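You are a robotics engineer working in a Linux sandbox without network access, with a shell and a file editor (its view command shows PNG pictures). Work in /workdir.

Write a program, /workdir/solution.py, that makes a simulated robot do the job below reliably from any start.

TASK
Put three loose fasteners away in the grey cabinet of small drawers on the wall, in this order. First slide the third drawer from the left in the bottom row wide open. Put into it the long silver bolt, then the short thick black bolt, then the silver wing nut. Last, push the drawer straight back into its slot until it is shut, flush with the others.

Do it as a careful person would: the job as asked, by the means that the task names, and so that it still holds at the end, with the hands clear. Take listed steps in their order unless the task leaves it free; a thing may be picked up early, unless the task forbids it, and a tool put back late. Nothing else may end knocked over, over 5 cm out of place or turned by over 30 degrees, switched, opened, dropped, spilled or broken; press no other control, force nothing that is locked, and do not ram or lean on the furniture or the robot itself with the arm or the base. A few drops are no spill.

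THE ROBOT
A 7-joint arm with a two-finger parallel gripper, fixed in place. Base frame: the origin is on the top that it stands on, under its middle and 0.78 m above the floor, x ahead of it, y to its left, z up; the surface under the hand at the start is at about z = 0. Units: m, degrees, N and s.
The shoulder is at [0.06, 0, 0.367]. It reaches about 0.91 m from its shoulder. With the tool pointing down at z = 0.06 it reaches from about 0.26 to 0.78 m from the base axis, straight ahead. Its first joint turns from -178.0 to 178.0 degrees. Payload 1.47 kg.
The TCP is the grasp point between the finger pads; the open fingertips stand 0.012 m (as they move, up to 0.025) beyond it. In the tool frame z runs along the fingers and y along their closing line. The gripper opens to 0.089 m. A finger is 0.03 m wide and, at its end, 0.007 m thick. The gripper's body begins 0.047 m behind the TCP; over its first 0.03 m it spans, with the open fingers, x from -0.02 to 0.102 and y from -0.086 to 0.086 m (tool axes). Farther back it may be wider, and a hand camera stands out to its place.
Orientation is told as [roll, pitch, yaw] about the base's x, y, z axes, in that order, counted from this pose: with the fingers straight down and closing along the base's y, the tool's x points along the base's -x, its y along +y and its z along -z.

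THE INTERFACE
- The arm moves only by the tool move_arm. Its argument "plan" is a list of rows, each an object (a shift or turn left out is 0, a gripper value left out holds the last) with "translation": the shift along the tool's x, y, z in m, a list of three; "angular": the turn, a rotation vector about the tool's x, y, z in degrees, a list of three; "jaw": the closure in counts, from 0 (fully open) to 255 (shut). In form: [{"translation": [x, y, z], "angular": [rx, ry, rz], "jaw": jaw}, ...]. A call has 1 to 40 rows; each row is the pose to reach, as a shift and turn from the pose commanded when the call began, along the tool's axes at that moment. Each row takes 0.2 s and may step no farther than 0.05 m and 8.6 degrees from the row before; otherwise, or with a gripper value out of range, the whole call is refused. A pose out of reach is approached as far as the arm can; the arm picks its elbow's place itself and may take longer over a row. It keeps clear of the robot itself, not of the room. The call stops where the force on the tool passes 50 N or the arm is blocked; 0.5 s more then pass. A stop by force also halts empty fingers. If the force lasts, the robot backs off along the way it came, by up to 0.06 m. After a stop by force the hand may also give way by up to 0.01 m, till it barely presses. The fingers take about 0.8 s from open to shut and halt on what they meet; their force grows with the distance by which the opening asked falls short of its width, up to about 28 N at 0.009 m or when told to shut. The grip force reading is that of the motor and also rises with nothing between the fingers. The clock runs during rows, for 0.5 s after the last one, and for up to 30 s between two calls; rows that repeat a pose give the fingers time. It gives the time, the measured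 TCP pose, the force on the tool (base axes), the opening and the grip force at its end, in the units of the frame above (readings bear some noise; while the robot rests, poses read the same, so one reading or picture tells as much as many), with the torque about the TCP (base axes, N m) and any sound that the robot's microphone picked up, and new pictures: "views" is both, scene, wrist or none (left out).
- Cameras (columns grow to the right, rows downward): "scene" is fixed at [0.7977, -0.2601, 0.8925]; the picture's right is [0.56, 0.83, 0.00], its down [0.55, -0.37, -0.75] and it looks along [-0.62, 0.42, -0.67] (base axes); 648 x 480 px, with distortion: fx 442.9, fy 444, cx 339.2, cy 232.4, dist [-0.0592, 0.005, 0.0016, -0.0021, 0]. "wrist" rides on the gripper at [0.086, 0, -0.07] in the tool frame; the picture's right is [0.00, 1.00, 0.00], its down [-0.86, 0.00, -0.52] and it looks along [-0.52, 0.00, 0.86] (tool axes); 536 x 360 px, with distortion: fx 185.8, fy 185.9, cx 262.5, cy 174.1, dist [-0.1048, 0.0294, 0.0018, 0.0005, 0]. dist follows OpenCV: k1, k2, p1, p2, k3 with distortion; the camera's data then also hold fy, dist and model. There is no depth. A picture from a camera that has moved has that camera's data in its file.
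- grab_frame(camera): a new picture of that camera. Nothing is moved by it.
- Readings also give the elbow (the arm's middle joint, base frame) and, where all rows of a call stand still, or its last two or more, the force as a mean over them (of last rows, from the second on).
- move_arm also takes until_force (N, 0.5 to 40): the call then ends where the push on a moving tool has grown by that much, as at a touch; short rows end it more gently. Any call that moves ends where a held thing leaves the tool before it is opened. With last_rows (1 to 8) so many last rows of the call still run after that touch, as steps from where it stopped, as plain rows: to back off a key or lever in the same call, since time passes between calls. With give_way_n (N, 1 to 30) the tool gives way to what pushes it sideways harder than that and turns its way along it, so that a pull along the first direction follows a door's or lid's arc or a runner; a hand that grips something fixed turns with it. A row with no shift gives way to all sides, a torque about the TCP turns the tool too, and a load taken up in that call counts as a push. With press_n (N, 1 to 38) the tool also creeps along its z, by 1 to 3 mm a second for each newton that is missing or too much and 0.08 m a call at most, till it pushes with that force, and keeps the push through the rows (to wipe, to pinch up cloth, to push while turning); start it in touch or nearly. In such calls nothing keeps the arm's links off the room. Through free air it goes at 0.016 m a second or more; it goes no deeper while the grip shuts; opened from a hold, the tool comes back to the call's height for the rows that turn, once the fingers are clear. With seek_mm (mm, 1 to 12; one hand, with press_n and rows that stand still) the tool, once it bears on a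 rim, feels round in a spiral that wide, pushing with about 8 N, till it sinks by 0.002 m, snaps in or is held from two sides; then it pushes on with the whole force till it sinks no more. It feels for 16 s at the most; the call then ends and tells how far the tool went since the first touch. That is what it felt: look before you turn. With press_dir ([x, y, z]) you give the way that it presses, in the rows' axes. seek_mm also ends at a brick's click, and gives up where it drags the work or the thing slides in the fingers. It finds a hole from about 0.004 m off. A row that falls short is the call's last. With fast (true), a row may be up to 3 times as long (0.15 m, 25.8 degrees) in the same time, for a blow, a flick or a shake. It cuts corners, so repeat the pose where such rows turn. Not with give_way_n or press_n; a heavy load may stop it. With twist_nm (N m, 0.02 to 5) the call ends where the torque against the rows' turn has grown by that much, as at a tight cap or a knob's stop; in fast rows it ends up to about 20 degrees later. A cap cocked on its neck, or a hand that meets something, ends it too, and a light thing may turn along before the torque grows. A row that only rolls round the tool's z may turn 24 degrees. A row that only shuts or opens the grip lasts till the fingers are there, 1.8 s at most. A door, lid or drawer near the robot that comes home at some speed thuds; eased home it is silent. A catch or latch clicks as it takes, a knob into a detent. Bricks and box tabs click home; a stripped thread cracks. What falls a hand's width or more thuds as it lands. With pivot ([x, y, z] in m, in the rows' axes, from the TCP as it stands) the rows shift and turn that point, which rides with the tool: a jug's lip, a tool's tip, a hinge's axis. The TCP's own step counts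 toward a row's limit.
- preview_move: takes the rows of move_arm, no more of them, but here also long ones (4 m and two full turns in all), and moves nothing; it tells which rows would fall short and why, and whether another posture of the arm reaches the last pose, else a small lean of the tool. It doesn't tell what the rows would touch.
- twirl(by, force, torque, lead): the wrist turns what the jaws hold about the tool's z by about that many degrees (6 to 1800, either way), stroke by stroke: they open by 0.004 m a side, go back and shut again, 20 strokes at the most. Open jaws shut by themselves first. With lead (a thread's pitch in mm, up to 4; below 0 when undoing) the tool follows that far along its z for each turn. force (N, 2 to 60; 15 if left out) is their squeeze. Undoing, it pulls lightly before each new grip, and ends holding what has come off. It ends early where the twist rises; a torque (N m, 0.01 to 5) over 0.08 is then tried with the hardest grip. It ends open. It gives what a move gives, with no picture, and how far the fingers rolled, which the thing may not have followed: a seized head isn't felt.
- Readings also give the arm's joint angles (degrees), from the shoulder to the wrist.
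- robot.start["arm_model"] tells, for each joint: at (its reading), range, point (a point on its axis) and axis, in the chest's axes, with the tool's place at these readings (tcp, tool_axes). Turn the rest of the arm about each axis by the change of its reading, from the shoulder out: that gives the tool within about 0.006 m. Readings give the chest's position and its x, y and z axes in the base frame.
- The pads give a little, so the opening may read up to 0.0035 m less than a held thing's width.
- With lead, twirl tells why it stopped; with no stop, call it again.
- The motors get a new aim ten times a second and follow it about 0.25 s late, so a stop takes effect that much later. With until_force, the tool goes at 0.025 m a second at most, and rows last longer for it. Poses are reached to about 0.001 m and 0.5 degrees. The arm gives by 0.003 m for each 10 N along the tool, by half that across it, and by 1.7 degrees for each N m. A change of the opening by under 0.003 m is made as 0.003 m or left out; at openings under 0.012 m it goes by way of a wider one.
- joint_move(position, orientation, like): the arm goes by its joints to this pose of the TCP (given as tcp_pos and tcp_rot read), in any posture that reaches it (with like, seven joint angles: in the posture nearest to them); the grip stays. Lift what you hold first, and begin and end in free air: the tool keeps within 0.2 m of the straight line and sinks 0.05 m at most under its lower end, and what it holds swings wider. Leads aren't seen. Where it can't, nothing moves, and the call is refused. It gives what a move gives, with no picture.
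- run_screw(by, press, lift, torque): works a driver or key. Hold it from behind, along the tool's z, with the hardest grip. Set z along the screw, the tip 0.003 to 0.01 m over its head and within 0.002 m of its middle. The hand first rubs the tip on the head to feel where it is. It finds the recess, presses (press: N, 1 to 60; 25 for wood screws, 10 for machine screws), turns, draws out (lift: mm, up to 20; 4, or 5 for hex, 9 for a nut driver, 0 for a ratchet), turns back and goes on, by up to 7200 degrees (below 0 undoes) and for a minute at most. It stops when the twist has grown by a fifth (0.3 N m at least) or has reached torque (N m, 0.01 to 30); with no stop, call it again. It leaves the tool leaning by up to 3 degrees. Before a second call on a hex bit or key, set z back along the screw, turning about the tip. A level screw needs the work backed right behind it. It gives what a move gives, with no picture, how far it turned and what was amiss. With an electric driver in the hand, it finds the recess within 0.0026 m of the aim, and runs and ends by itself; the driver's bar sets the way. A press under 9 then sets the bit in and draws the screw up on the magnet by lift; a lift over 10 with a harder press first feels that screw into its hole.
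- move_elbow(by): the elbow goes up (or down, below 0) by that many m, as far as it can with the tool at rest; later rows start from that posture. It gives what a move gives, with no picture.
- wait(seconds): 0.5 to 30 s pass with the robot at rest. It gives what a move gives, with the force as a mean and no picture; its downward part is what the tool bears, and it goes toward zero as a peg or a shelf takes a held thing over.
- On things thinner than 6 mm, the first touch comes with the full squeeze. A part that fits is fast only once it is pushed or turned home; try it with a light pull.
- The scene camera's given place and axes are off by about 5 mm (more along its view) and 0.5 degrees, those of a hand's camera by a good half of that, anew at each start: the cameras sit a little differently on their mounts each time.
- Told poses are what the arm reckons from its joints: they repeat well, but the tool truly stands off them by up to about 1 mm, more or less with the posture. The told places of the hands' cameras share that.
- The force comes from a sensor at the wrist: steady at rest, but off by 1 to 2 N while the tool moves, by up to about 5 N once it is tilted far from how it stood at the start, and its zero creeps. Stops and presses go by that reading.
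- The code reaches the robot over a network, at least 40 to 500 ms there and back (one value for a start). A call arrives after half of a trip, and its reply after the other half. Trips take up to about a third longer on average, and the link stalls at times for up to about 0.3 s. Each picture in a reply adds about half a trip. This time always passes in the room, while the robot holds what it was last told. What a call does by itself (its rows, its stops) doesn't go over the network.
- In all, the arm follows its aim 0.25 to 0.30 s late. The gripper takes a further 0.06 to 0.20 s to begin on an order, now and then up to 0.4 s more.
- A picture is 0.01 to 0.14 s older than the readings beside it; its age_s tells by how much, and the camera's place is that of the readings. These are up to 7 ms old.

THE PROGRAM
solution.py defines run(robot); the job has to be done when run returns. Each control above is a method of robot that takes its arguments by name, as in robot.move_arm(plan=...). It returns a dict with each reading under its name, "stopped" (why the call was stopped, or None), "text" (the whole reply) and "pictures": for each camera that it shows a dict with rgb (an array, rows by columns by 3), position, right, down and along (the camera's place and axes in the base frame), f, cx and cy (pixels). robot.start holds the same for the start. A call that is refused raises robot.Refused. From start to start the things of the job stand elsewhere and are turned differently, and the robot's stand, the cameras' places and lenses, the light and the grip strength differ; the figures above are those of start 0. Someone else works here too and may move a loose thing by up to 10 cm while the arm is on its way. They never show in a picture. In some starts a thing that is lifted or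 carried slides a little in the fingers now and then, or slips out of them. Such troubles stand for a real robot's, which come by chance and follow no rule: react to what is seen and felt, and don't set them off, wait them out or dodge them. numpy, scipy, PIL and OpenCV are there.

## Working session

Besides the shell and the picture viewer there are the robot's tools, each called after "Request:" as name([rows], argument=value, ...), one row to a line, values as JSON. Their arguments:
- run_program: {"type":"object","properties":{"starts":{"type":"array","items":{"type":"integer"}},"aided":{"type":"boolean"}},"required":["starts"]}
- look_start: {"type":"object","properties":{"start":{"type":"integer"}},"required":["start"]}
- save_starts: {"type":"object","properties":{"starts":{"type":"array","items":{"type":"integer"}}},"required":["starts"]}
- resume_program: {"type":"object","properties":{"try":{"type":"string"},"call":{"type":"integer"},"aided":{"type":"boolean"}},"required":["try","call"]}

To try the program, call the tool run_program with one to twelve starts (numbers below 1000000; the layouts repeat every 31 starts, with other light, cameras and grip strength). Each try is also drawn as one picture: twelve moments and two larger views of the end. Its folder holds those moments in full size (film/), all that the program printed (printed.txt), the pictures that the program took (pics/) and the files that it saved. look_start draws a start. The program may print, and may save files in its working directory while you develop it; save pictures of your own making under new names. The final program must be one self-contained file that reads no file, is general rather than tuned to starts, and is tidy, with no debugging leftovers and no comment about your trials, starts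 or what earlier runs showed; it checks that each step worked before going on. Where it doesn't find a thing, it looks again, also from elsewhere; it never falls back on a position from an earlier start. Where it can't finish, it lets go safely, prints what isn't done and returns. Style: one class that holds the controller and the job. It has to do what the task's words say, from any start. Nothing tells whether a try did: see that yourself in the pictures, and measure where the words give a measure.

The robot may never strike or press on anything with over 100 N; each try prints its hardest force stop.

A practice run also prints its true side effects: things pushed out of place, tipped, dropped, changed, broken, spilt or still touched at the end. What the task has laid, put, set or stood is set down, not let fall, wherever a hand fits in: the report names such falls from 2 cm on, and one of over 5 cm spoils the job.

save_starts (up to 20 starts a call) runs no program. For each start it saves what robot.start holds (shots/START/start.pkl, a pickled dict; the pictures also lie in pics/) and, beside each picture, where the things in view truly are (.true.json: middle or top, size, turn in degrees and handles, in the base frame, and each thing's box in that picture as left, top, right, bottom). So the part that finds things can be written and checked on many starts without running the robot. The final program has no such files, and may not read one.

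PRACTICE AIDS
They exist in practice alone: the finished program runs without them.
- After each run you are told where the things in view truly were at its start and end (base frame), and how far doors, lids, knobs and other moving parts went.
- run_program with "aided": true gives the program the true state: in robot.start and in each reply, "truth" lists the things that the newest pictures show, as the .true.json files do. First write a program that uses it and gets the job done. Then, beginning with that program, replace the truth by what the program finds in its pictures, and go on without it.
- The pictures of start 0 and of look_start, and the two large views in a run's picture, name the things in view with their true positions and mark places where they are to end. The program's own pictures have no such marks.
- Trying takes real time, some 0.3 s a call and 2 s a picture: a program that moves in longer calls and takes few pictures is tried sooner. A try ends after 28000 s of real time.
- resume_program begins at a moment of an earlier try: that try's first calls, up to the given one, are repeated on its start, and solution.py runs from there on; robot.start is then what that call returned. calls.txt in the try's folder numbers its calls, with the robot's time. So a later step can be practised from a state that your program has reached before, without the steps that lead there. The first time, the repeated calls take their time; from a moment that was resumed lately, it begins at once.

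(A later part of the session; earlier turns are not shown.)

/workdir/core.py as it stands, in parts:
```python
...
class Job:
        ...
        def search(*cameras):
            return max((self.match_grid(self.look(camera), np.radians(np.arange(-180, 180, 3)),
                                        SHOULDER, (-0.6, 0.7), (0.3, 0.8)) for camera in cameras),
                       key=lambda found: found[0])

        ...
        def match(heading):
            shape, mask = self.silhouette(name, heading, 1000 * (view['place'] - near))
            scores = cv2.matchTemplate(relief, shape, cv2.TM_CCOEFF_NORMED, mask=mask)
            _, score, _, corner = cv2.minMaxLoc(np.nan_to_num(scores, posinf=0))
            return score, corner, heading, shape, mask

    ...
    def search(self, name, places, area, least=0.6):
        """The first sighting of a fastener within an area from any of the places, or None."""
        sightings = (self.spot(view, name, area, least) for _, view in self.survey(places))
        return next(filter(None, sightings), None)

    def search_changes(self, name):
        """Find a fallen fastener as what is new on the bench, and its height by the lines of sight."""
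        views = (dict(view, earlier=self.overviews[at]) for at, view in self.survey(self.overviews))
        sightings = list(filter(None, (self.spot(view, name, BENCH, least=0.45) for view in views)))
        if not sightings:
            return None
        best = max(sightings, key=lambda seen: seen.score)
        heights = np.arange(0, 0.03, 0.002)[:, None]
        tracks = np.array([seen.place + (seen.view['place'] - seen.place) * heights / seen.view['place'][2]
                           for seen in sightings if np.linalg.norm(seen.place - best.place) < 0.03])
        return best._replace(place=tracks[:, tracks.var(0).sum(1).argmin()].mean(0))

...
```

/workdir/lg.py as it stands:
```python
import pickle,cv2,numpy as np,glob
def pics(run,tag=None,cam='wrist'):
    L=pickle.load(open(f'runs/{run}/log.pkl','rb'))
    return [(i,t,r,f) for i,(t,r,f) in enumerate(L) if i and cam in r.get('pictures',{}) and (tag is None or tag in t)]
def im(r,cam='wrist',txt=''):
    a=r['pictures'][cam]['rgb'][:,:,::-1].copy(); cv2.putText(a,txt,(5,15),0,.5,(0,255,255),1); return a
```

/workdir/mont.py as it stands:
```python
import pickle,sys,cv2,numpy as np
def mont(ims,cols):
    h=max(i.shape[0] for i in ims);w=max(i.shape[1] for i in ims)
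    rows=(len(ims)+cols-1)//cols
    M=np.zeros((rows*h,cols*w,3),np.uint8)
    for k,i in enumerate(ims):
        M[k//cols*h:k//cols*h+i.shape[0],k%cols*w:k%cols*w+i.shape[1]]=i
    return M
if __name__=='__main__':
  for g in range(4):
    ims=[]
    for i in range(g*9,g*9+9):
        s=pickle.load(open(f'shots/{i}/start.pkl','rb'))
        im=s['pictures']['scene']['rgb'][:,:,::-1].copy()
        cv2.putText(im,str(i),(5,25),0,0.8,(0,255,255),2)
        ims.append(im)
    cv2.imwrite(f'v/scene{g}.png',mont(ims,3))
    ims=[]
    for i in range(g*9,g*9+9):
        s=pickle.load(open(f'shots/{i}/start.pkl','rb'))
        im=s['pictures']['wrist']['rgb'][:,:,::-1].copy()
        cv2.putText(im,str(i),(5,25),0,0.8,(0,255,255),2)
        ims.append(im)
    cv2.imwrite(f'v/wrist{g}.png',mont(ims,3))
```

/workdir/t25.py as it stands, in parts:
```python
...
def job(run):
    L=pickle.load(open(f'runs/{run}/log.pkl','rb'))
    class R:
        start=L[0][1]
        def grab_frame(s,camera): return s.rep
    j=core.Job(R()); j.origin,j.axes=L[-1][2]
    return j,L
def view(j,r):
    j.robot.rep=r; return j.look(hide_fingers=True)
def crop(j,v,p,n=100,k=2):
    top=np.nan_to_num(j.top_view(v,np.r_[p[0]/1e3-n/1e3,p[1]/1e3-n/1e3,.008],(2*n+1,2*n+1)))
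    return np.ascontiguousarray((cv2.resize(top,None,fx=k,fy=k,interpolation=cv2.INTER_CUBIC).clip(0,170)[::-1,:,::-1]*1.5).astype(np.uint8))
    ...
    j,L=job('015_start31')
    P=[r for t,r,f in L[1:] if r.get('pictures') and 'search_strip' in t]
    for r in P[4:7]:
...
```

Request:
run_program(starts=[158,173,179,25,17,29,30,16,20,21], aided=true)

```text
start 158: the program ran to its end; ended at 312 s after 150 calls; force stops 0; side effects: none; picture: runs/030_start158/film.png
truly, at the start (base frame, m): bottom third small parts cabinet drawer middle [0.269, 0.601, 0.249], slid to 0.0 (shut 0.0, open 0.125); bolt middle [0.224, -0.07, 0.009], turned -152.0 degrees; black bolt middle [0.481, 0.02, 0.008], turned 134.0 degrees; wing nut middle [0.633, 0.066, 0.01], turned 7.0 degrees; top left small parts cabinet drawer middle [0.075, 0.601, 0.468], slid to 0.0 (shut 0.0, open 0.125); top second small parts cabinet drawer middle [0.171, 0.601, 0.468], slid to 0.0 (shut 0.0, open 0.125); second left small parts cabinet drawer middle [0.075, 0.601, 0.395], slid to 0.0 (shut 0.0, open 0.125); second second small parts cabinet drawer middle [0.171, 0.601, 0.395], slid to 0.0 (shut 0.0, open 0.125); top third small parts cabinet drawer middle [0.269, 0.601, 0.468], slid to 0.0 (shut 0.0, open 0.125); third left small parts cabinet drawer middle [0.075, 0.601, 0.322], slid to 0.0 (shut 0.0, open 0.125); second third small parts cabinet drawer middle [0.269, 0.601, 0.395], slid to 0.0 (shut 0.0, open 0.125); third second small parts cabinet drawer middle [0.171, 0.601, 0.322], slid to 0.0 (shut 0.0, open 0.125); third third small parts cabinet drawer middle [0.269, 0.601, 0.322], slid to 0.0 (shut 0.0, open 0.125); top right small parts cabinet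 drawer middle [0.366, 0.601, 0.468], slid to 0.0 (shut 0.0, open 0.125); bottom left small parts cabinet drawer middle [0.075, 0.601, 0.249], slid to 0.0 (shut 0.0, open 0.125); bottom second small parts cabinet drawer middle [0.171, 0.601, 0.249], slid to 0.0 (shut 0.0, open 0.125)
truly, at the end (base frame, m): bottom third small parts cabinet drawer middle [0.269, 0.601, 0.249], slid to 0.0 (shut 0.0, open 0.125); black bolt middle [0.268, 0.566, 0.24], turned 90.0 degrees; second third small parts cabinet drawer middle [0.269, 0.601, 0.395], slid to 0.0 (shut 0.0, open 0.125); third third small parts cabinet drawer middle [0.269, 0.601, 0.322], slid to 0.0 (shut 0.0, open 0.125); bath lid middle [0.41, 0.492, 0.196], turned 0.0 degrees; second second small parts cabinet drawer middle [0.171, 0.601, 0.395], slid to 0.0 (shut 0.0, open 0.125); second right small parts cabinet drawer middle [0.366, 0.601, 0.395], slid to 0.0 (shut 0.0, open 0.125); third second small parts cabinet drawer middle [0.171, 0.601, 0.322], slid to 0.0 (shut 0.0, open 0.125); third right small parts cabinet drawer middle [0.366, 0.601, 0.322], slid to 0.0 (shut 0.0, open 0.125); top third small parts cabinet drawer middle [0.269, 0.601, 0.468], slid to 0.0 (shut 0.0, open 0.125); top second small parts cabinet drawer middle [0.171, 0.601, 0.468], slid to 0.0 (shut 0.0, open 0.125); top right small parts cabinet drawer middle [0.366, 0.601, 0.468], slid to 0.0 (shut 0.0, open 0.125); bottom second small parts cabinet drawer middle [0.171, 0.601, 0.249], slid to 0.0 (shut 0.0, open 0.125); bottom right small parts cabinet drawer middle [0.366, 0.601, 0.249], slid to 0.0 (shut 0.0, open 0.125); second left small parts cabinet drawer middle [0.075, 0.601, 0.395], slid to 0.0 (shut 0.0, open 0.125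); third left small parts cabinet drawer middle [0.075, 0.601, 0.322], slid to 0.0 (shut 0.0, open 0.125)
truly, parts that move: bottom third small parts cabinet drawer slides from 0 (shut) to 125 (open) mm: 0 at the start, 0 to 124.4 on the way, 0 at the end; top left small parts cabinet drawer slides from 0 (shut) to 125 (open) mm: 0 at the start, 0 to 0 on the way, 0 at the end; top second small parts cabinet drawer slides from 0 (shut) to 125 (open) mm: 0 at the start, 0 to 0 on the way, 0 at the end; second left small parts cabinet drawer slides from 0 (shut) to 125 (open) mm: 0 at the start, 0 to 0 on the way, 0 at the end; second second small parts cabinet drawer slides from 0 (shut) to 125 (open) mm: 0 at the start, 0 to 0 on the way, 0 at the end; top third small parts cabinet drawer slides from 0 (shut) to 125 (open) mm: 0 at the start, 0 to 0 on the way, 0 at the end; third left small parts cabinet drawer slides from 0 (shut) to 125 (open) mm: 0 at the start, 0 to 0 on the way, 0 at the end; second third small parts cabinet drawer slides from 0 (shut) to 125 (open) mm: 0 at the start, 0 to 0 on the way, 0 at the end

start 173: the program ran to its end; ended at 476 s after 211 calls; force stops 1, the hardest at 50 N; side effects: none; picture: runs/030_start173/film.png
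truly, at the start (base frame, m): bottom third small parts cabinet drawer middle [0.615, 0.165, 0.249], slid to 0.0 (shut 0.0, open 0.125); bolt middle [0.021, -0.197, 0.009], turned 148.0 degrees; bottom third small parts cabinet drawer inside top [0.616, 0.166, 0.232], turned -45.0 degrees; black bolt middle [0.266, -0.418, 0.008], turned 8.0 degrees; wing nut middle [0.328, -0.418, 0.01], turned 118.0 degrees
truly, at the end (base frame, m): bottom third small parts cabinet drawer middle [0.615, 0.165, 0.249], slid to 0.0 (shut 0.0, open 0.125); bottom third small parts cabinet drawer inside top [0.616, 0.166, 0.232], turned -45.0 degrees; black bolt middle [0.586, 0.14, 0.24], turned 48.0 degrees; wing nut middle [0.608, 0.146, 0.241], turned 170.0 degrees; second third small parts cabinet drawer middle [0.615, 0.165, 0.395], slid to 0.0 (shut 0.0, open 0.125); third third small parts cabinet drawer middle [0.615, 0.165, 0.322], slid to 0.0 (shut 0.0, open 0.125); bath lid middle [0.638, -0.012, 0.196], turned -45.0 degrees; second right small parts cabinet drawer middle [0.683, 0.096, 0.395], slid to 0.0 (shut 0.0, open 0.125); third right small parts cabinet drawer middle [0.683, 0.096, 0.322], slid to 0.0 (shut 0.0, open 0.125); second second small parts cabinet drawer middle [0.546, 0.233, 0.395], slid to 0.0 (shut 0.0, open 0.125); third second small parts cabinet drawer middle [0.546, 0.233, 0.322], slid to 0.0 (shut 0.0, open 0.125); top third small parts cabinet drawer middle [0.615, 0.165, 0.468], slid to 0.0 (shut 0.0, open 0.125); top right small parts cabinet drawer middle [0.683, 0.096, 0.468], slid to 0.0 (shut 0.0, open 0.125); top second small parts cabinet drawer middle [0.546, 0.233, 0.468], slid to 0.0 (shut 0.0, open 0.125); bottom right small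 parts cabinet drawer middle [0.683, 0.096, 0.249], slid to 0.0 (shut 0.0, open 0.125); bottom second small parts cabinet drawer middle [0.546, 0.233, 0.249], slid to 0.0 (shut 0.0, open 0.125)
truly, parts that move: bottom third small parts cabinet drawer slides from 0 (shut) to 125 (open) mm: 0 at the start, 0 to 124.6 on the way, 0 at the end; top second small parts cabinet drawer slides from 0 (shut) to 125 (open) mm: 0 at the start, 0 to 0 on the way, 0 at the end; top third small parts cabinet drawer slides from 0 (shut) to 125 (open) mm: 0 at the start, 0 to 0 on the way, 0 at the end; top left small parts cabinet drawer slides from 0 (shut) to 125 (open) mm: 0 at the start, 0 to 0 on the way, 0 at the end; top right small parts cabinet drawer slides from 0 (shut) to 125 (open) mm: 0 at the start, 0 to 0 on the way, 0 at the end; second second small parts cabinet drawer slides from 0 (shut) to 125 (open) mm: 0 at the start, 0 to 0 on the way, 0 at the end; second third small parts cabinet drawer slides from 0 (shut) to 125 (open) mm: 0 at the start, 0 to 0 on the way, 0 at the end; second left small parts cabinet drawer slides from 0 (shut) to 125 (open) mm: 0 at the start, 0 to 0 on the way, 0 at the end

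start 179: the program ran to its end; ended at 455 s after 221 calls; force stops 0; side effects: big bolt was dropped, not set down; hex bolt was dropped, not set down; wing nut was dropped, not set down; picture: runs/030_start179/film.png
truly, at the start (base frame, m): bottom third small parts cabinet drawer middle [0.601, -0.369, 0.249], slid to 0.0 (shut 0.0, open 0.125); bolt middle [0.033, -0.204, 0.009], turned 59.0 degrees; bottom third small parts cabinet drawer inside top [0.602, -0.369, 0.232], turned -90.0 degrees; black bolt middle [0.064, -0.315, 0.008], turned -4.0 degrees; wing nut middle [0.014, -0.443, 0.01], turned -35.0 degrees; top left small parts cabinet drawer middle [0.601, -0.175, 0.468], slid to 0.0 (shut 0.0, open 0.125); second left small parts cabinet drawer middle [0.601, -0.175, 0.395], slid to 0.0 (shut 0.0, open 0.125); top second small parts cabinet drawer middle [0.601, -0.272, 0.468], slid to 0.0 (shut 0.0, open 0.125); second second small parts cabinet drawer middle [0.601, -0.272, 0.395], slid to 0.0 (shut 0.0, open 0.125); drill lever middle [0.336, -0.045, 0.263], turned to -0.0 degrees (shut 0.0, open 72.0); third left small parts cabinet drawer middle [0.601, -0.175, 0.322], slid to 0.0 (shut 0.0, open 0.125); top third small parts cabinet drawer middle [0.601, -0.369, 0.468], slid to 0.0 (shut 0.0, open 0.125); third second small parts cabinet drawer middle [0.601, -0.272, 0.322], slid to 0.0 (shut 0.0, open 0.125); second third small parts cabinet drawer middle [0.601, -0.369, 0.395], slid to 0.0 (shut 0.0, open 0.125); bottom left small parts cabinet drawer middle [0.601, -0.175, 0.249], slid to 0.0 (shut 0.0, open 0.125); drill switch middle [0.339, 0.0, 0.192], turned to 0.0 degrees (shut 0.0, open 24.0)
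truly, at the end (base frame, m): bottom third small parts cabinet drawer middle [0.601, -0.369, 0.249], slid to 0.0 (shut 0.0, open 0.125); bottom third small parts cabinet drawer inside top [0.602, -0.369, 0.232], turned -90.0 degrees; black bolt middle [0.562, -0.369, 0.24], turned 52.0 degrees; wing nut middle [0.586, -0.373, 0.241], turned 6.0 degrees; second third small parts cabinet drawer middle [0.601, -0.369, 0.395], slid to 0.0 (shut 0.0, open 0.125); third third small parts cabinet drawer middle [0.601, -0.369, 0.322], slid to 0.0 (shut 0.0, open 0.125); bath lid middle [0.492, -0.51, 0.196], turned -90.0 degrees; second right small parts cabinet drawer middle [0.601, -0.466, 0.395], slid to 0.0 (shut 0.0, open 0.125); third right small parts cabinet drawer middle [0.601, -0.466, 0.322], slid to 0.0 (shut 0.0, open 0.125); second second small parts cabinet drawer middle [0.601, -0.272, 0.395], slid to 0.0 (shut 0.0, open 0.125); third second small parts cabinet drawer middle [0.601, -0.272, 0.322], slid to 0.0 (shut 0.0, open 0.125); top third small parts cabinet drawer middle [0.601, -0.369, 0.468], slid to 0.0 (shut 0.0, open 0.125); top right small parts cabinet drawer middle [0.601, -0.466, 0.468], slid to 0.0 (shut 0.0, open 0.125); top second small parts cabinet drawer middle [0.601, -0.272, 0.468], slid to 0.0 (shut 0.0, open 0.125); bottom right small parts cabinet drawer middle [0.601, -0.466, 0.249], slid to 0.0 (shut 0.0, open 0.125); bottom second small parts cabinet drawer middle [0.601, -0.272, 0.249], slid to 0.0 (shut 0.0, open 0.125)
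truly, parts that move: bottom third small parts cabinet drawer slides from 0 (shut) to 125 (open) mm: 0 at the start, 0 to 124.8 on the way, 0 at the end; top left small parts cabinet drawer slides from 0 (shut) to 125 (open) mm: 0 at the start, 0 to 0 on the way, 0 at the end; second left small parts cabinet drawer slides from 0 (shut) to 125 (open) mm: 0 at the start, 0 to 0 on the way, 0 at the end; top second small parts cabinet drawer slides from 0 (shut) to 125 (open) mm: 0 at the start, 0 to 0 on the way, 0 at the end; second second small parts cabinet drawer slides from 0 (shut) to 125 (open) mm: 0 at the start, 0 to 0 on the way, 0 at the end; drill lever turns from 0 (shut) to 72 (open) degrees: -0 at the start, -0 to -0 on the way, -0 at the end; third left small parts cabinet drawer slides from 0 (shut) to 125 (open) mm: 0 at the start, 0 to 0 on the way, 0 at the end; top third small parts cabinet drawer slides from 0 (shut) to 125 (open) mm: 0 at the start, 0 to 0 on the way, 0 at the end

start 25: the program ran to its end; ended at 295 s after 141 calls; force stops 0; side effects: none; picture: runs/030_start25/film.png
truly, at the start (base frame, m): bottom third small parts cabinet drawer middle [0.615, 0.165, 0.249], slid to 0.0 (shut 0.0, open 0.125); bolt middle [0.218, -0.246, 0.009], turned 140.0 degrees; bottom third small parts cabinet drawer inside top [0.616, 0.166, 0.232], turned -45.0 degrees; black bolt middle [0.172, -0.163, 0.008], turned -144.0 degrees; wing nut middle [0.324, -0.437, 0.01], turned -46.0 degrees
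truly, at the end (base frame, m): wing nut middle [0.456, 0.091, 0.006], turned 117.0 degrees; digital scale tare button middle [0.31, -0.085, 0.019], slid to -0.0 (shut 0.0, open 0.002); steel gear middle [0.385, -0.131, 0.009], turned -45.0 degrees; job card middle [0.453, -0.233, 0.001], turned -51.0 degrees; brass pulley middle [0.435, -0.081, 0.011], turned -45.0 degrees; inspection stamp middle [0.502, -0.12, 0.031], turned -22.0 degrees; measuring jug middle [0.589, -0.347, 0.065], turned -95.0 degrees; ink pad middle [0.573, -0.184, 0.008], turned -45.0 degrees; digital scale middle [0.332, 0.014, 0.009], turned -45.0 degrees; ultrasonic bath timer knob middle [0.594, -0.105, 0.032], turned to 0.0 degrees (shut 0.0, open 270.0)
truly, parts that move: bottom third small parts cabinet drawer slides from 0 (shut) to 125 (open) mm: 0 at the start, 0 to 124.8 on the way, 124 at the end; top second small parts cabinet drawer slides from 0 (shut) to 125 (open) mm: 0 at the start, 0 to 0 on the way, 0 at the end; top third small parts cabinet drawer slides from 0 (shut) to 125 (open) mm: 0 at the start, 0 to 0 on the way, 0 at the end; top left small parts cabinet drawer slides from 0 (shut) to 125 (open) mm: 0 at the start, 0 to 0 on the way, 0 at the end; top right small parts cabinet drawer slides from 0 (shut) to 125 (open) mm: 0 at the start, 0 to 0 on the way, 0 at the end; second second small parts cabinet drawer slides from 0 (shut) to 125 (open) mm: 0 at the start, 0 to 0 on the way, 0 at the end; second third small parts cabinet drawer slides from 0 (shut) to 125 (open) mm: 0 at the start, 0 to 0 on the way, 0 at the end; second left small parts cabinet drawer slides from 0 (shut) to 125 (open) mm: 0 at the start, 0 to 0 on the way, 0 at the end
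Stopped: the wing nut was not found. Not done: put away the wing nut, shut the drawer.

start 17: the program ran to its end; ended at 481 s after 235 calls; force stops 0; side effects: passed stamp tipped; passed stamp was pushed out of place; wing nut was dropped, not set down; big bolt was dropped, not set down; hex bolt was dropped, not set down; picture: runs/030_start17/film.png
truly, at the start (base frame, m): bottom third small parts cabinet drawer middle [0.418, 0.601, 0.249], slid to 0.0 (shut 0.0, open 0.125); bolt middle [0.35, -0.063, 0.009], turned -5.0 degrees; bottom third small parts cabinet drawer inside top [0.418, 0.602, 0.232], turned 0.0 degrees; black bolt middle [0.656, -0.072, 0.008], turned -28.0 degrees; wing nut middle [0.638, 0.11, 0.01], turned 3.0 degrees; drill lever middle [0.095, 0.336, 0.263], turned to -0.0 degrees (shut 0.0, open 72.0)
truly, at the end (base frame, m): bottom third small parts cabinet drawer middle [0.418, 0.601, 0.249], slid to 0.0 (shut 0.0, open 0.125); bottom third small parts cabinet drawer inside top [0.418, 0.602, 0.232], turned 0.0 degrees; black bolt middle [0.418, 0.563, 0.24], turned 90.0 degrees; second third small parts cabinet drawer middle [0.418, 0.601, 0.395], slid to 0.0 (shut 0.0, open 0.125); third third small parts cabinet drawer middle [0.418, 0.601, 0.322], slid to 0.0 (shut 0.0, open 0.125); bath lid middle [0.56, 0.492, 0.196], turned 0.0 degrees; second second small parts cabinet drawer middle [0.321, 0.601, 0.395], slid to 0.0 (shut 0.0, open 0.125); second right small parts cabinet drawer middle [0.515, 0.601, 0.395], slid to 0.0 (shut 0.0, open 0.125); third second small parts cabinet drawer middle [0.321, 0.601, 0.322], slid to 0.0 (shut 0.0, open 0.125); third right small parts cabinet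 drawer middle [0.515, 0.601, 0.322], slid to 0.0 (shut 0.0, open 0.125); top third small parts cabinet drawer middle [0.418, 0.601, 0.468], slid to 0.0 (shut 0.0, open 0.125); top second small parts cabinet drawer middle [0.321, 0.601, 0.468], slid to 0.0 (shut 0.0, open 0.125); top right small parts cabinet drawer middle [0.515, 0.601, 0.468], slid to 0.0 (shut 0.0, open 0.125); bottom second small parts cabinet drawer middle [0.321, 0.601, 0.249], slid to 0.0 (shut 0.0, open 0.125); bottom right small parts cabinet drawer middle [0.515, 0.601, 0.249], slid to 0.0 (shut 0.0, open 0.125); second left small parts cabinet drawer middle [0.224, 0.601, 0.395], slid to 0.0 (shut 0.0, open 0.125)
truly, parts that move: bottom third small parts cabinet drawer slides from 0 (shut) to 125 (open) mm: 0 at the start, 0 to 124.8 on the way, 0 at the end; drill lever turns from 0 (shut) to 72 (open) degrees: -0 at the start, -0 to -0 on the way, -0 at the end; top second small parts cabinet drawer slides from 0 (shut) to 125 (open) mm: 0 at the start, 0 to 0 on the way, 0 at the end; top left small parts cabinet drawer slides from 0 (shut) to 125 (open) mm: 0 at the start, 0 to 0 on the way, 0 at the end; top third small parts cabinet drawer slides from 0 (shut) to 125 (open) mm: 0 at the start, 0 to 0 on the way, 0 at the end; second second small parts cabinet drawer slides from 0 (shut) to 125 (open) mm: 0 at the start, 0 to 0 on the way, 0 at the end; second left small parts cabinet drawer slides from 0 (shut) to 125 (open) mm: 0 at the start, 0 to 0 on the way, 0 at the end; second third small parts cabinet drawer slides from 0 (shut) to 125 (open) mm: 0 at the start, 0 to 0 on the way, 0 at the end

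start 29: the program ran to its end; ended at 356 s after 157 calls; force stops 0; side effects: none; picture: runs/030_start29/film.png
truly, at the start (base frame, m): bottom third small parts cabinet drawer middle [0.685, 0.165, 0.249], slid to 0.0 (shut 0.0, open 0.125); bolt middle [0.192, -0.275, 0.009], turned 25.0 degrees; bottom third small parts cabinet drawer inside top [0.687, 0.166, 0.232], turned -45.0 degrees; black bolt middle [0.427, -0.401, 0.008], turned 123.0 degrees; wing nut middle [0.337, -0.433, 0.01], turned 73.0 degrees
truly, at the end (base frame, m): bottom third small parts cabinet drawer middle [0.685, 0.165, 0.249], slid to 0.0 (shut 0.0, open 0.125); black bolt middle [0.657, 0.137, 0.24], turned 46.0 degrees; second third small parts cabinet drawer middle [0.685, 0.165, 0.395], slid to 0.0 (shut 0.0, open 0.125); third third small parts cabinet drawer middle [0.685, 0.165, 0.322], slid to 0.0 (shut 0.0, open 0.125); bath lid middle [0.709, -0.012, 0.196], turned -45.0 degrees; second right small parts cabinet drawer middle [0.754, 0.096, 0.395], slid to 0.0 (shut 0.0, open 0.125); second second small parts cabinet drawer middle [0.617, 0.233, 0.395], slid to 0.0 (shut 0.0, open 0.125); third right small parts cabinet drawer middle [0.754, 0.096, 0.322], slid to 0.0 (shut 0.0, open 0.125); third second small parts cabinet drawer middle [0.617, 0.233, 0.322], slid to 0.0 (shut 0.0, open 0.125); top third small parts cabinet drawer middle [0.685, 0.165, 0.468], slid to 0.0 (shut 0.0, open 0.125); top right small parts cabinet drawer middle [0.754, 0.096, 0.468], slid to 0.0 (shut 0.0, open 0.125); top second small parts cabinet drawer middle [0.617, 0.233, 0.468], slid to 0.0 (shut 0.0, open 0.125); bottom right small parts cabinet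 drawer middle [0.754, 0.096, 0.249], slid to 0.0 (shut 0.0, open 0.125); bottom second small parts cabinet drawer middle [0.617, 0.233, 0.249], slid to 0.0 (shut 0.0, open 0.125); second left small parts cabinet drawer middle [0.548, 0.302, 0.395], slid to 0.0 (shut 0.0, open 0.125); third left small parts cabinet drawer middle [0.548, 0.302, 0.322], slid to 0.0 (shut 0.0, open 0.125)
truly, parts that move: bottom third small parts cabinet drawer slides from 0 (shut) to 125 (open) mm: 0 at the start, 0 to 124.8 on the way, 0 at the end; top second small parts cabinet drawer slides from 0 (shut) to 125 (open) mm: 0 at the start, 0 to 0 on the way, 0 at the end; top third small parts cabinet drawer slides from 0 (shut) to 125 (open) mm: 0 at the start, 0 to 0 on the way, 0 at the end; top left small parts cabinet drawer slides from 0 (shut) to 125 (open) mm: 0 at the start, 0 to 0 on the way, 0 at the end; second second small parts cabinet drawer slides from 0 (shut) to 125 (open) mm: 0 at the start, 0 to 0 on the way, 0 at the end; second third small parts cabinet drawer slides from 0 (shut) to 125 (open) mm: 0 at the start, 0 to 0 on the way, 0 at the end; top right small parts cabinet drawer slides from 0 (shut) to 125 (open) mm: 0 at the start, 0 to 0 on the way, 0 at the end; second left small parts cabinet drawer slides from 0 (shut) to 125 (open) mm: 0 at the start, 0 to 0 on the way, 0 at the end

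start 30: the program ran to its end; ended at 982 s after 473 calls; force stops 0; side effects: passed stamp tipped; passed stamp was pushed out of place; picture: runs/030_start30/film.png
truly, at the start (base frame, m): bottom third small parts cabinet drawer middle [0.468, 0.551, 0.249], slid to 0.0 (shut 0.0, open 0.125); bolt middle [0.288, -0.058, 0.009], turned 111.0 degrees; black bolt middle [0.801, -0.042, 0.008], turned 5.0 degrees; wing nut middle [0.65, -0.044, 0.01], turned 117.0 degrees
truly, at the end (base frame, m): bottom third small parts cabinet drawer middle [0.468, 0.428, 0.249], slid to 0.1233 (shut 0.0, open 0.125); bolt middle [0.465, 0.442, 0.24], turned 92.0 degrees; bottom third small parts cabinet drawer inside top [0.468, 0.429, 0.232], turned 0.0 degrees; black bolt middle [0.61, 0.294, 0.008], turned -21.0 degrees; wing nut middle [0.65, -0.044, 0.01], turned 117.0 degrees; job card middle [0.635, 0.155, 0.001], turned -6.0 degrees; inspection stamp middle [0.62, 0.271, 0.021], turned -140.0 degrees; measuring jug middle [0.812, 0.171, 0.065], turned -50.0 degrees; steel gear middle [0.515, 0.18, 0.009], turned 0.0 degrees; ink pad middle [0.693, 0.268, 0.008], turned 2.0 degrees; brass pulley middle [0.515, 0.25, 0.011], turned 0.0 degrees; ultrasonic bath timer knob middle [0.644, 0.346, 0.032], turned to 0.0 degrees (shut 0.0, open 270.0); digital scale tare button middle [0.43, 0.159, 0.019], slid to -0.0 (shut 0.0, open 0.002); soap cup middle [0.778, 0.305, 0.035], turned -12.0 degrees; ultrasonic bath power button middle [0.704, 0.352, 0.026], slid to -0.0 (shut 0.0, open 0.002); bath lid middle [0.61, 0.442, 0.196], turned 0.0 degrees
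truly, parts that move: bottom third small parts cabinet drawer slides from 0 (shut) to 125 (open) mm: 0 at the start, 0 to 124.8 on the way, 123.3 at the end; top second small parts cabinet drawer slides from 0 (shut) to 125 (open) mm: 0 at the start, 0 to 0 on the way, 0 at the end; top left small parts cabinet drawer slides from 0 (shut) to 125 (open) mm: 0 at the start, 0 to 0 on the way, 0 at the end; top third small parts cabinet drawer slides from 0 (shut) to 125 (open) mm: 0 at the start, 0 to 0 on the way, 0 at the end; second second small parts cabinet drawer slides from 0 (shut) to 125 (open) mm: 0 at the start, 0 to 0 on the way, 0 at the end; second left small parts cabinet drawer slides from 0 (shut) to 125 (open) mm: 0 at the start, 0 to 0 on the way, 0 at the end; second third small parts cabinet drawer slides from 0 (shut) to 125 (open) mm: 0 at the start, 0 to 0 on the way, 0 at the end; top right small parts cabinet drawer slides from 0 (shut) to 125 (open) mm: 0 at the start, 0 to 0 on the way, 0 at the end
Stopped: the black bolt could not be put away. Not done: put away the black bolt, put away the wing nut, shut the drawer.

start 16: the program ran to its end; ended at 818 s after 428 calls; force stops 0; side effects: hex bolt was dropped, not set down; picture: runs/030_start16/film.png
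truly, at the start (base frame, m): bottom third small parts cabinet drawer middle [0.756, 0.094, 0.249], slid to 0.0 (shut 0.0, open 0.125); bolt middle [0.381, -0.476, 0.009], turned -101.0 degrees; bottom third small parts cabinet drawer inside top [0.757, 0.095, 0.232], turned -45.0 degrees; black bolt middle [0.235, -0.336, 0.008], turned 112.0 degrees; wing nut middle [0.431, -0.234, 0.01], turned -12.0 degrees; drill lever middle [0.34, 0.135, 0.263], turned to -0.0 degrees (shut 0.0, open 72.0)
truly, at the end (base frame, m): bottom third small parts cabinet drawer middle [0.668, 0.006, 0.249], slid to 0.1248 (shut 0.0, open 0.125); bolt middle [0.551, -0.133, 0.007], turned 43.0 degrees; bottom third small parts cabinet drawer inside top [0.669, 0.007, 0.232], turned -45.0 degrees; black bolt middle [0.235, -0.336, 0.008], turned 112.0 degrees; wing nut middle [0.431, -0.234, 0.01], turned -12.0 degrees; digital scale tare button middle [0.452, -0.156, 0.019], slid to -0.0 (shut 0.0, open 0.002); steel gear middle [0.527, -0.201, 0.009], turned -45.0 degrees; brass pulley middle [0.577, -0.153, 0.011], turned -46.0 degrees; digital scale middle [0.474, -0.056, 0.009], turned -45.0 degrees; inspection stamp middle [0.644, -0.191, 0.031], turned -22.0 degrees; job card middle [0.594, -0.304, 0.001], turned -51.0 degrees; ink pad middle [0.714, -0.254, 0.008], turned -45.0 degrees; ultrasonic bath timer knob middle [0.735, -0.175, 0.032], turned to 0.0 degrees (shut 0.0, open 270.0); aluminium blank middle [0.368, 0.05, 0.006], turned -31.0 degrees; bath lid middle [0.779, -0.083, 0.196], turned -45.0 degrees; aluminium blank middle [0.421, 0.074, 0.006], turned -72.0 degrees
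truly, parts that move: bottom third small parts cabinet drawer slides from 0 (shut) to 125 (open) mm: 0 at the start, 0 to 124.8 on the way, 124.8 at the end; drill lever turns from 0 (shut) to 72 (open) degrees: -0 at the start, -0 to -0 on the way, -0 at the end; top second small parts cabinet drawer slides from 0 (shut) to 125 (open) mm: 0 at the start, 0 to 0 on the way, 0 at the end; top left small parts cabinet drawer slides from 0 (shut) to 125 (open) mm: 0 at the start, 0 to 0 on the way, 0 at the end; top third small parts cabinet drawer slides from 0 (shut) to 125 (open) mm: 0 at the start, 0 to 0 on the way, 0 at the end; second second small parts cabinet drawer slides from 0 (shut) to 125 (open) mm: 0 at the start, 0 to 0 on the way, 0 at the end; second left small parts cabinet drawer slides from 0 (shut) to 125 (open) mm: 0 at the start, 0 to 0 on the way, 0 at the end; second third small parts cabinet drawer slides from 0 (shut) to 125 (open) mm: 0 at the start, 0 to 0 on the way, 0 at the end
Stopped: the long bolt could not be put away. Not done: put away the long bolt, put away the black bolt, put away the wing nut, shut the drawer.

start 20: the program ran to its end; ended at 1214 s after 767 calls; force stops 1, the hardest at 50 N; side effects: passed stamp tipped; drill chip was pushed out of place; drill chip was pushed out of place; passed stamp was pushed out of place; greasy pulley was pushed out of place; big bolt was dropped, not set down; picture: runs/030_start20/film.png
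truly, at the start (base frame, m): bottom third small parts cabinet drawer middle [0.368, 0.601, 0.249], slid to 0.0 (shut 0.0, open 0.125); bolt middle [0.391, 0.039, 0.009], turned -7.0 degrees; black bolt middle [0.484, -0.06, 0.008], turned 164.0 degrees; wing nut middle [0.751, -0.011, 0.01], turned -24.0 degrees
truly, at the end (base frame, m): bottom third small parts cabinet drawer middle [0.368, 0.478, 0.249], slid to 0.123 (shut 0.0, open 0.125); bolt middle [0.372, 0.476, 0.239], turned 86.0 degrees; black bolt middle [0.514, 0.349, 0.008], turned 111.0 degrees; drill lever middle [0.045, 0.336, 0.263], turned to -0.0 degrees (shut 0.0, open 72.0); aluminium blank middle [0.125, 0.295, 0.006], turned 14.0 degrees; hand file middle [0.014, 0.238, 0.011], turned -176.0 degrees; digital scale middle [0.275, 0.295, 0.009], turned 0.0 degrees; digital scale tare button middle [0.33, 0.209, 0.019], slid to -0.0 (shut 0.0, open 0.002); aluminium blank middle [0.146, 0.35, 0.006], turned -27.0 degrees; drill quill middle [0.0, 0.37, 0.168], slid to -0.0 (shut 0.0, open 0.036); drill chuck middle [0.0, 0.37, 0.117], turned to 0.0 degrees (shut 0.0, open 360.0); table clamp screw middle [0.0, 0.307, 0.036], turned to 0.0 degrees (shut 0.0, open 360.0); emery stick middle [0.005, 0.191, 0.005], turned 175.0 degrees; table clamp pad middle [0.0, 0.343, 0.036], slid to 0.0 (shut -0.004, open 0.009); brass blank middle [0.118, 0.405, 0.006], turned 38.0 degrees; brass pulley middle [0.369, 0.42, 0.248], turned -16.0 degrees
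truly, parts that move: bottom third small parts cabinet drawer slides from 0 (shut) to 125 (open) mm: 0 at the start, 0 to 124.8 on the way, 123 at the end; top third small parts cabinet drawer slides from 0 (shut) to 125 (open) mm: 0 at the start, 0 to 0 on the way, 0 at the end; top right small parts cabinet drawer slides from 0 (shut) to 125 (open) mm: 0 at the start, 0 to 0 on the way, 0 at the end; top second small parts cabinet drawer slides from 0 (shut) to 125 (open) mm: 0 at the start, 0 to 0 on the way, 0 at the end; second third small parts cabinet drawer slides from 0 (shut) to 125 (open) mm: 0 at the start, 0 to 0 on the way, 0 at the end; second right small parts cabinet drawer slides from 0 (shut) to 125 (open) mm: 0 at the start, 0 to 0 on the way, 0 at the end; second second small parts cabinet drawer slides from 0 (shut) to 125 (open) mm: 0 at the start, 0 to 0 on the way, 0 at the end; top left small parts cabinet drawer slides from 0 (shut) to 125 (open) mm: 0 at the start, 0 to 0 on the way, 0 at the end
Stopped: the wing nut could not be put away. Not done: put away the wing nut, shut the drawer.

start 21: the program ran to its end; ended at 1146 s after 600 calls; force stops 0; side effects: job card tipped; job card was pushed out of place; big bolt was dropped, not set down; picture: runs/030_start21/film.png
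truly, at the start (base frame, m): bottom third small parts cabinet drawer middle [0.721, 0.129, 0.249], slid to 0.0 (shut 0.0, open 0.125); bolt middle [0.487, -0.322, 0.009], turned 146.0 degrees; black bolt middle [0.516, -0.504, 0.008], turned -89.0 degrees; wing nut middle [0.585, -0.442, 0.01], turned 1.0 degrees
truly, at the end (base frame, m): bottom third small parts cabinet drawer middle [0.633, 0.042, 0.249], slid to 0.1235 (shut 0.0, open 0.125); bolt middle [0.647, 0.056, 0.237], turned -135.0 degrees; bottom third small parts cabinet drawer inside top [0.635, 0.043, 0.232], turned -45.0 degrees; black bolt middle [0.616, -0.212, 0.008], turned 27.0 degrees; wing nut middle [0.609, 0.017, 0.241], turned -135.0 degrees; measuring jug middle [0.695, -0.383, 0.065], turned -95.0 degrees; job card middle [0.534, -0.381, 0.001], turned 154.0 degrees; ink pad middle [0.688, -0.227, 0.008], turned -36.0 degrees; soap cup middle [0.766, -0.263, 0.035], turned -57.0 degrees; inspection stamp middle [0.608, -0.155, 0.031], turned -22.0 degrees; ultrasonic bath power button middle [0.747, -0.178, 0.026], slid to -0.0 (shut 0.0, open 0.002); ultrasonic bath timer knob middle [0.7, -0.14, 0.032], turned to 0.0 degrees (shut 0.0, open 270.0); steel gear middle [0.492, -0.166, 0.009], turned -45.0 degrees; brass pulley middle [0.541, -0.116, 0.011], turned -45.0 degrees; bath lid middle [0.744, -0.048, 0.196], turned -45.0 degrees; digital scale tare button middle [0.417, -0.121, 0.019], slid to -0.0 (shut 0.0, open 0.002)
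truly, parts that move: bottom third small parts cabinet drawer slides from 0 (shut) to 125 (open) mm: 0 at the start, 0 to 124.8 on the way, 123.5 at the end; top second small parts cabinet drawer slides from 0 (shut) to 125 (open) mm: 0 at the start, 0 to 0 on the way, 0 at the end; top left small parts cabinet drawer slides from 0 (shut) to 125 (open) mm: 0 at the start, 0 to 0 on the way, 0 at the end; top third small parts cabinet drawer slides from 0 (shut) to 125 (open) mm: 0 at the start, 0 to 0 on the way, 0 at the end; second second small parts cabinet drawer slides from 0 (shut) to 125 (open) mm: 0 at the start, 0 to 0 on the way, 0 at the end; second left small parts cabinet drawer slides from 0 (shut) to 125 (open) mm: 0 at the start, 0 to 0 on the way, 0 at the end; second third small parts cabinet drawer slides from 0 (shut) to 125 (open) mm: 0 at the start, 0 to 0 on the way, 0 at the end; top right small parts cabinet drawer slides from 0 (shut) to 125 (open) mm: 0 at the start, 0 to 0 on the way, 0 at the end
Stopped: the wing nut could not be put away. Not done: put away the wing nut, shut the drawer.
```

```bash
cd /workdir; cp core.py solution.py; cat > rep2.py <<'E'
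import sys,glob,re
for run in sorted(glob.glob('runs/%s*'%sys.argv[1])):
    L=open(run+'/dev.txt').read().split('\n'); print('\n==',run[5:]); out=[]; z=None; last=None; n='0'
    for l in L:
        m=re.match(r'\s*(\d+) (\S*) +[mj] t\d+ \[(.*?)\]',l)
        if m:
            n=m[1]
            if 'descend' in m[2]: z=float(m[3].split()[2])
            if 'force on the tool passed' in l or '50 N' in l: out.append('FORCE@%s %s [%s]'%(n,m[2],' '.join(m[3].split())))
            if 'left the tool' in l: out.append('SLIP@%s %s [%s]'%(n,m[2],' '.join(m[3].split())))
            if 'put_back>carry' in l: out.append('putback@'+n)
        elif 'DROP' in l: out.append('\n DROP@%s %s'%(n,' '.join(l.split()[1:])))
        elif 'CHANGE' in l:
            t=re.search(r"\[\('.*?', (\[.*?\]), (-?\d+), (\d+)",l); t=t and '%s h%s t%s'%t.groups()
            if t!=last: out.append('true %s'%t); last=t
            if 'None' in l: out.append('noCH')
        elif 'PICK' in l: m=re.search(r'\[(.*?)\] (-?\d+) open (\d+)',l); p=[int(float(x)) for x in m[1].split()]; pk='%s@%s(%d,%d h%d o%s'%(l.split()[1][0],n,p[0],p[1],int(m[2])%360,m[3])
        elif 'HELD' in l: out.append(pk+' z%.0f%s)'%(z,' HELD'+l.split()[2] if 'True' in l else ''))
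        elif 'GAIN' in l: out.append('gain'+l.split()[1])
    print(' '.join(out)[:int(sys.argv[2]) if len(sys.argv)>2 else 1500])
E
python3 rep2.py 030 1700
```

```text
== 030_start158
gain0 l@33(-42,-604 h30 o18 z28 HELD9.6) SLIP@42 carry>carry [87. -519.8 171.8] l@46(46,-489 h207 o36 z25 HELD10.0) gain496 b@67(215,-513 h318 o44 z24 HELD19.2) 
 DROP@77 black bolt [ 122. -396. 234.] b@82(-16,-436 h282 o44 z24 HELD18.8) gain689 w@103(366,-466 h6 o36 z25 HELD12.4) 
 DROP@113 wing nut [ 171. -345. 254.] true [171, -344, 12] h-79 t0 w@129(172,-355 h273 o18 z28 HELD12.4) gain709

== 030_start16
gain0 l@36(142,-608 h306 o36 z24 HELD9.6) 
 DROP@46 long bolt [ 10. -262. 331.] true [16, -238, 7] h88 t60 l@62(12,-234 h270 o18 z35) l@82(11,-223 h270 o18 z35) l@102(12,-216 h270 o18 z35) l@122(12,-242 h270 o18 z35) l@142(12,-234 h270 o18 z35) l@162(12,-225 h270 o18 z35) l@182(12,-217 h270 o24 z35) l@202(12,-216 h285 o23 z43) l@222(12,-216 h300 o28 z43) l@242(12,-216 h255 o23 z43) l@262(12,-216 h270 o18 z35) l@282(12,-234 h270 o24 z35) l@302(12,-225 h270 o24 z35) l@322(12,-243 h270 o18 z35) l@342(12,-235 h270 o18 z35) l@362(12,-243 h270 o24 z35) l@382(12,-216 h285 o23 z43) l@402(11,-217 h285 o29 z44) l@422(12,-234 h270 o24 z35)

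== 030_start17
gain0 l@33(-69,-595 h357 o24 z25 HELD9.5) 
 DROP@43 long bolt [ -3. -258. 334.] true [64, -245, 9] h72 t37 SLIP@66 pick>lift [74.8 -232.4 118.1] l@59(75,-219 h21 o52 z23) true [60, -231, 8] h12 t60 l@81(67,-229 h186 o36 z25 HELD9.5) gain472 b@102(225,-597 h330 o26 z26 HELD18.7) 
 DROP@112 black bolt [ 0. -219. 345.] true [134, -226, 8] h87 t60 b@128(135,-222 h264 o26 z26 HELD18.7) gain704 w@148(214,-423 h3 o36 z25 HELD12.5) 
 DROP@158 wing nut [ 86. -314. 267.] true [103, -326, 6] h-127 t90 w@174(98,-326 h270 o18 z32) true [102, -326, 6] h-127 t90 w@194(97,-316 h273 o18 z33) w@214(99,-342 h228 o62 z23 HELD13.5) gain689

== 030_start173
gain0 l@35(-175,-614 h0 o41 z23 HELD9.6) 
 DROP@48 long bolt [ 19. -496. 183.] l@53(2,-474 h300 o36 z25 HELD9.6) gain411 b@74(169,-589 h234 o44 z24 HELD18.8) 
 DROP@84 black bolt [ 27. -290. 314.] true [56, -268, 8] h125 t120 b@100(57,-266 h267 o54 z22 HELD18.8) gain784 SLIP@128 pick>lift [205.8 -544.8 106.7] w@120(207,-545 h345 o36 z25) true [221, -524, 5] h149 t114 w@143(216,-519 h324 o36 z25 HELD15.2) 
 DROP@152 wing nut [ 86. -351. 266.] true [86, -275, 5] h50 t114 FORCE@174 pick>grip [87. -276.8 30.7] SLIP@175 pick>lift [83.3 -293.6 119.3] w@168(85,-278 h6 o46 z24) true [89, -309, 6] h4 t90 w@190(91,-300 h345 o56 z22 HELD18.4) gain636

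== 030_start179
gain0 l@33(-166,-501 h330 o36 z25 HELD9.6) 
 DROP@43 long bolt [ -60. -346. 265.] l@48(-149,-372 h279 o52 z23) true [-155, -363, 8] h111 t60 l@72(-149,-376 h273 o41 z24) true [-156, -362, 8] h107 t60 l@95(-151,-385 h279 o36 z25) true [-157, -362, 8] h105 t60 l@118(-156,-368 h264 o41 z27 HELD9.6) gain504 b@138(-55,-470 h264 o44 z24 HELD18.9) 
 DROP@148 black bolt [ -3. -253. 334.] true [16, -314, 8] h101 t0 b@164(19,-316 h216 o42 z24 HELD34.6) gain590 w@184(72,-520 h234 o36 z25 HELD12.5) 
 DROP@194 wing nut [ 41. -399. 234.] w@199(40,-399 h276 o36 z24 HELD12.5) gain688

== 030_start20
gain0 l@36(24,-494 h354 o36 z24 HELD9.5) 
 DROP@46 long bolt [ 6. -302. 297.] true [95, -199, 9] h80 t0 SLIP@69 pick>lift [55.7 -250.4 104.4] l@62(82,-229 h30 o52 z28) true [89, -203, 8] h113 t51 l@84(78,-185 h300 o18 z25 HELD9.5) gain431 b@104(114,-592 h345 o32 z24 HELD18.9) 
 DROP@114 black bolt [ 0. -194. 345.] true [145, -184, 8] h111 t120 b@130(52,-253 h240 o70 z18 HELD32.9) gain695 w@150(381,-543 h333 o36 z24 HELD12.9) 
 DROP@160 wing nut [ 0. -208. 345.] true [239, -166, 9] h-29 t114 w@176(93,-226 h345 o52 z22) w@205(-195,-354 h351 o46 z43) w@278(-206,-347 h354 o46 z30) w@335(106,-208 h294 o41 z24) noCH w@385(-195,-349 h192 o56 z28) w@439(-191,-310 h0 o41 z48) w@468(-191,-309 h180 o41 z47) FORCE@545 pick>grip [-194.9 -352. 28.5] w@535(-194,-352 h0 o51 z25) w@562(-164,-355 h357 o62 z41) w@582(-160,-355 h330 o18 z43) w@602(108,-206 h282 o41 z26) w@625(-166,-349 h3 o52 z45) noCH w@666(-165,-349 h342 o56 z44) w@686(-172,-360 h345 o46 z43) w@709(108,-207 h300 o28 z25) w@732(-185,-343 h336 o51 z43) noCH w@758(-193,-309 h0 o36 z28)

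== 030_start21
gain0 l@36(144,-417 h12 o36 z24 HELD9.6) 
 DROP@46 long bolt [ 52. -303. 275.] l@51(85,-492 h318 o36 z25 HELD10.0) gain577 b@72(304,-523 h318 o44 z24 HELD18.7) 
 DROP@82 black bolt [ 65. -301. 303.] true [167, -247, 8] h72 t60 b@98(168,-258 h21 o70 z34) b@118(167,-257 h246 o26 z41) b@138(292,-448 h312 o70 z26) b@161(315,-418 h12 o54 z22 HELD13.9) gain454 true [0, -90, 241] h-90 t0 w@192(155,-255 h12 o41 z41) w@212(174,-257 h267 o18 z42) w@232(173,-242 h240 o18 z41) w@252(177,-493 h240 o56 z22) w@275(287,-380 h225 o52 z48) w@295(311,-443 h0 o56 z22) w@318(179,-492 h240 o46 z24) w@341(178,-232 h240 o18 z41) w@361(281,-372 h240 o41 z48) w@381(178,-233 h255 o18 z40) w@401(177,-490 h240 o56 z22) noCH w@445(174,-244 h276 o18 z42) w@465(177,-492 h240 o36 z25) w@488(174,-246 h276 o24 z42) w@508(281,-377 h225 o62 z48) w@528(176,-491 h240 o46 z23) w@551(300,-437 h345 o62 z21) w@574(173,-235 h276 o18 z42) w@594(283,-373 h225 o52 z48)

== 030_start25
gain0 l@36(6,-508 h186 o36 z25 HELD9.6) 
 DROP@46 long bolt [ 4. -435. 203.] l@51(-12,-442 h201 o36 z25 HELD9.6) gain592 b@72(-76,-465 h231 o54 z24 HELD23.1) 
 DROP@82 black bolt [ -29. -352. 250.] b@87(-11,-389 h294 o44 z24 HELD18.5) gain791 w@108(218,-561 h357 o36 z24 HELD12.3) 
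 DROP@118 wing nut [ 32. -285. 316.] true [-60, -96, 6] h162 t90 noCH

== 030_start29
gain0 l@36(-37,-584 h252 o36 z25 HELD9.5) 
 DROP@46 long bolt [ -18. -446. 216.] SLIP@59 pick>lift [29.2 -465.8 147.5] l@51(30,-465 h246 o36 z25) l@63(25,-436 h261 o36 z25 HELD9.5) gain465 b@84(216,-514 h351 o44 z24 HELD18.6) 
 DROP@94 black bolt [ 194. -485. 171.] b@99(262,-557 h195 o44 z24 HELD18.6) gain862 w@120(173,-599 h297 o36 z25 HELD12.5) 
 DROP@130 wing nut [ 126. -465. 203.] w@135(127,-465 h273 o36 z25 HELD12.5) gain606

== 030_start30
gain0 l@35(-179,-538 h291 o36 z25 HELD9.7) SLIP@44 carry>carry [-109.5 -463.8 198.2] l@48(-124,-482 h294 o36 z25 HELD9.9) gain521 b@69(336,-521 h6 o44 z27 HELD18.8) 
 DROP@79 black bolt [ 0. -204. 345.] true [146, -193, 8] h-3 t60 b@95(122,-232 h225 o70 z33) b@115(126,-231 h225 o60 z35) b@135(138,-231 h330 o64 z37) b@155(149,-231 h345 o59 z38) b@175(122,-233 h225 o60 z38) noCH SLIP@223 pick>lift [102.4 -294.3 132.9] b@216(117,-234 h225 o70 z26) true [142, -189, 8] h-20 t60 b@238(87,-277 h354 o59 z83) SLIP@264 pick>lift [108. -270.2 118.4] b@257(109,-270 h249 o60 z24) true [143, -189, 8] h-21 t60 noCH b@300(158,-220 h237 o26 z58) noCH b@340(161,-217 h6 o70 z35) b@360(161,-218 h9 o60 z38) b@380(153,-221 h3 o70 z38) true [142, -189, 8] h-21 t60 b@403(139,-255 h255 o44 z39) noCH b@444(137,-254 h279 o36 z25) b@467(165,-210 h357 o60 z37)
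```

```bash
cd /workdir; grep -H "left the tool" runs/*/dev.txt | sed -E 's/runs\/([0-9a-z_]+)\/dev.txt: */\1 /; s/ F \[.*stopped in/ /; s/: the held.*//' | tr -s ' ' | cut -c1-90; echo; grep -l . runs/*/dev.txt | wc -l; grep -c "HELD True" runs/*/dev.txt | awk -F: '{s+=$2} END {print s}'
cat > t46.py <<'E'
from t25 import *
ims=[]
for run,n,p in (('030_start16',56,(16,-238)),('030_start20',124,(110,-220)),('030_start21',92,(167,-247)),('030_start30',89,(130,-220))):
    j,L=job(run)
    P=[(i,r) for i,(t,r,f) in enumerate(L) if i>=n-4 and r.get('pictures') and 'search_changes' in t][:3]
    for i,r in P:
        a=crop(j,view(j,r),p,n=100,k=2); cv2.putText(a,run[9:]+':%d'%i,(4,18),0,.6,(0,255,255),2); ims.append(a)
cv2.imwrite('v/a.png',mont(ims,3))
E
python3 t46.py
```

```text
009_start20 31 carry>carry m t69 [ 19.2 -408.3 213.7] row 5
009_start24 28 pick m t61 [-164.7 -499. 123.1] row 5
011_start30 89 set_down m t192 [ 0.5 -75.9 295.9] row 10
012_start2 33 carry m t72 [ 25.4 -396.7 215.5] row 5
012_start4 33 carry m t73 [ 2.9 -293.6 312.6] row 11
013_start13 39 pick>lift m t83 [-127.1 -512.7 144.9] row 7
013_start13 50 pick>lift m t101 [-124.9 -553.1 145.3] row 8
014_start17 41 carry m t80 [ -30.1 -388.6 263.4] row 9
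014_start23 43 pick>lift m t84 [ 36.6 -531.1 119. ] row 5
015_start26 43 pick>lift m t94 [ -27.6 -467.3 135.4] row 6
016_start26 56 pick>lift m t120 [ 52. -439.3 125.5] row 5
028_start179 42 carry m t84 [ -75.2 -398. 225.4] row 6
030_start158 42 carry>carry m t97 [ 87. -519.8 171.8] row 21
030_start17 66 pick>lift m t141 [ 74.8 -232.4 118.1] row 5
030_start173 128 pick>lift m t296 [ 205.8 -544.8 106.7] row 4
030_start173 175 pick>lift m t393 [ 83.3 -293.6 119.3] row 5
030_start20 69 pick>lift m t166 [ 55.7 -250.4 104.4] row 4
030_start29 59 pick>lift m t137 [ 29.2 -465.8 147.5] row 7
030_start30 44 carry>carry m t104 [-109.5 -463.8 198.2] row 5
030_start30 223 pick>lift m t473 [ 102.4 -294.3 132.9] row 7
030_start30 264 pick>lift m t555 [ 108. -270.2 118.4] row 5

58
110
```

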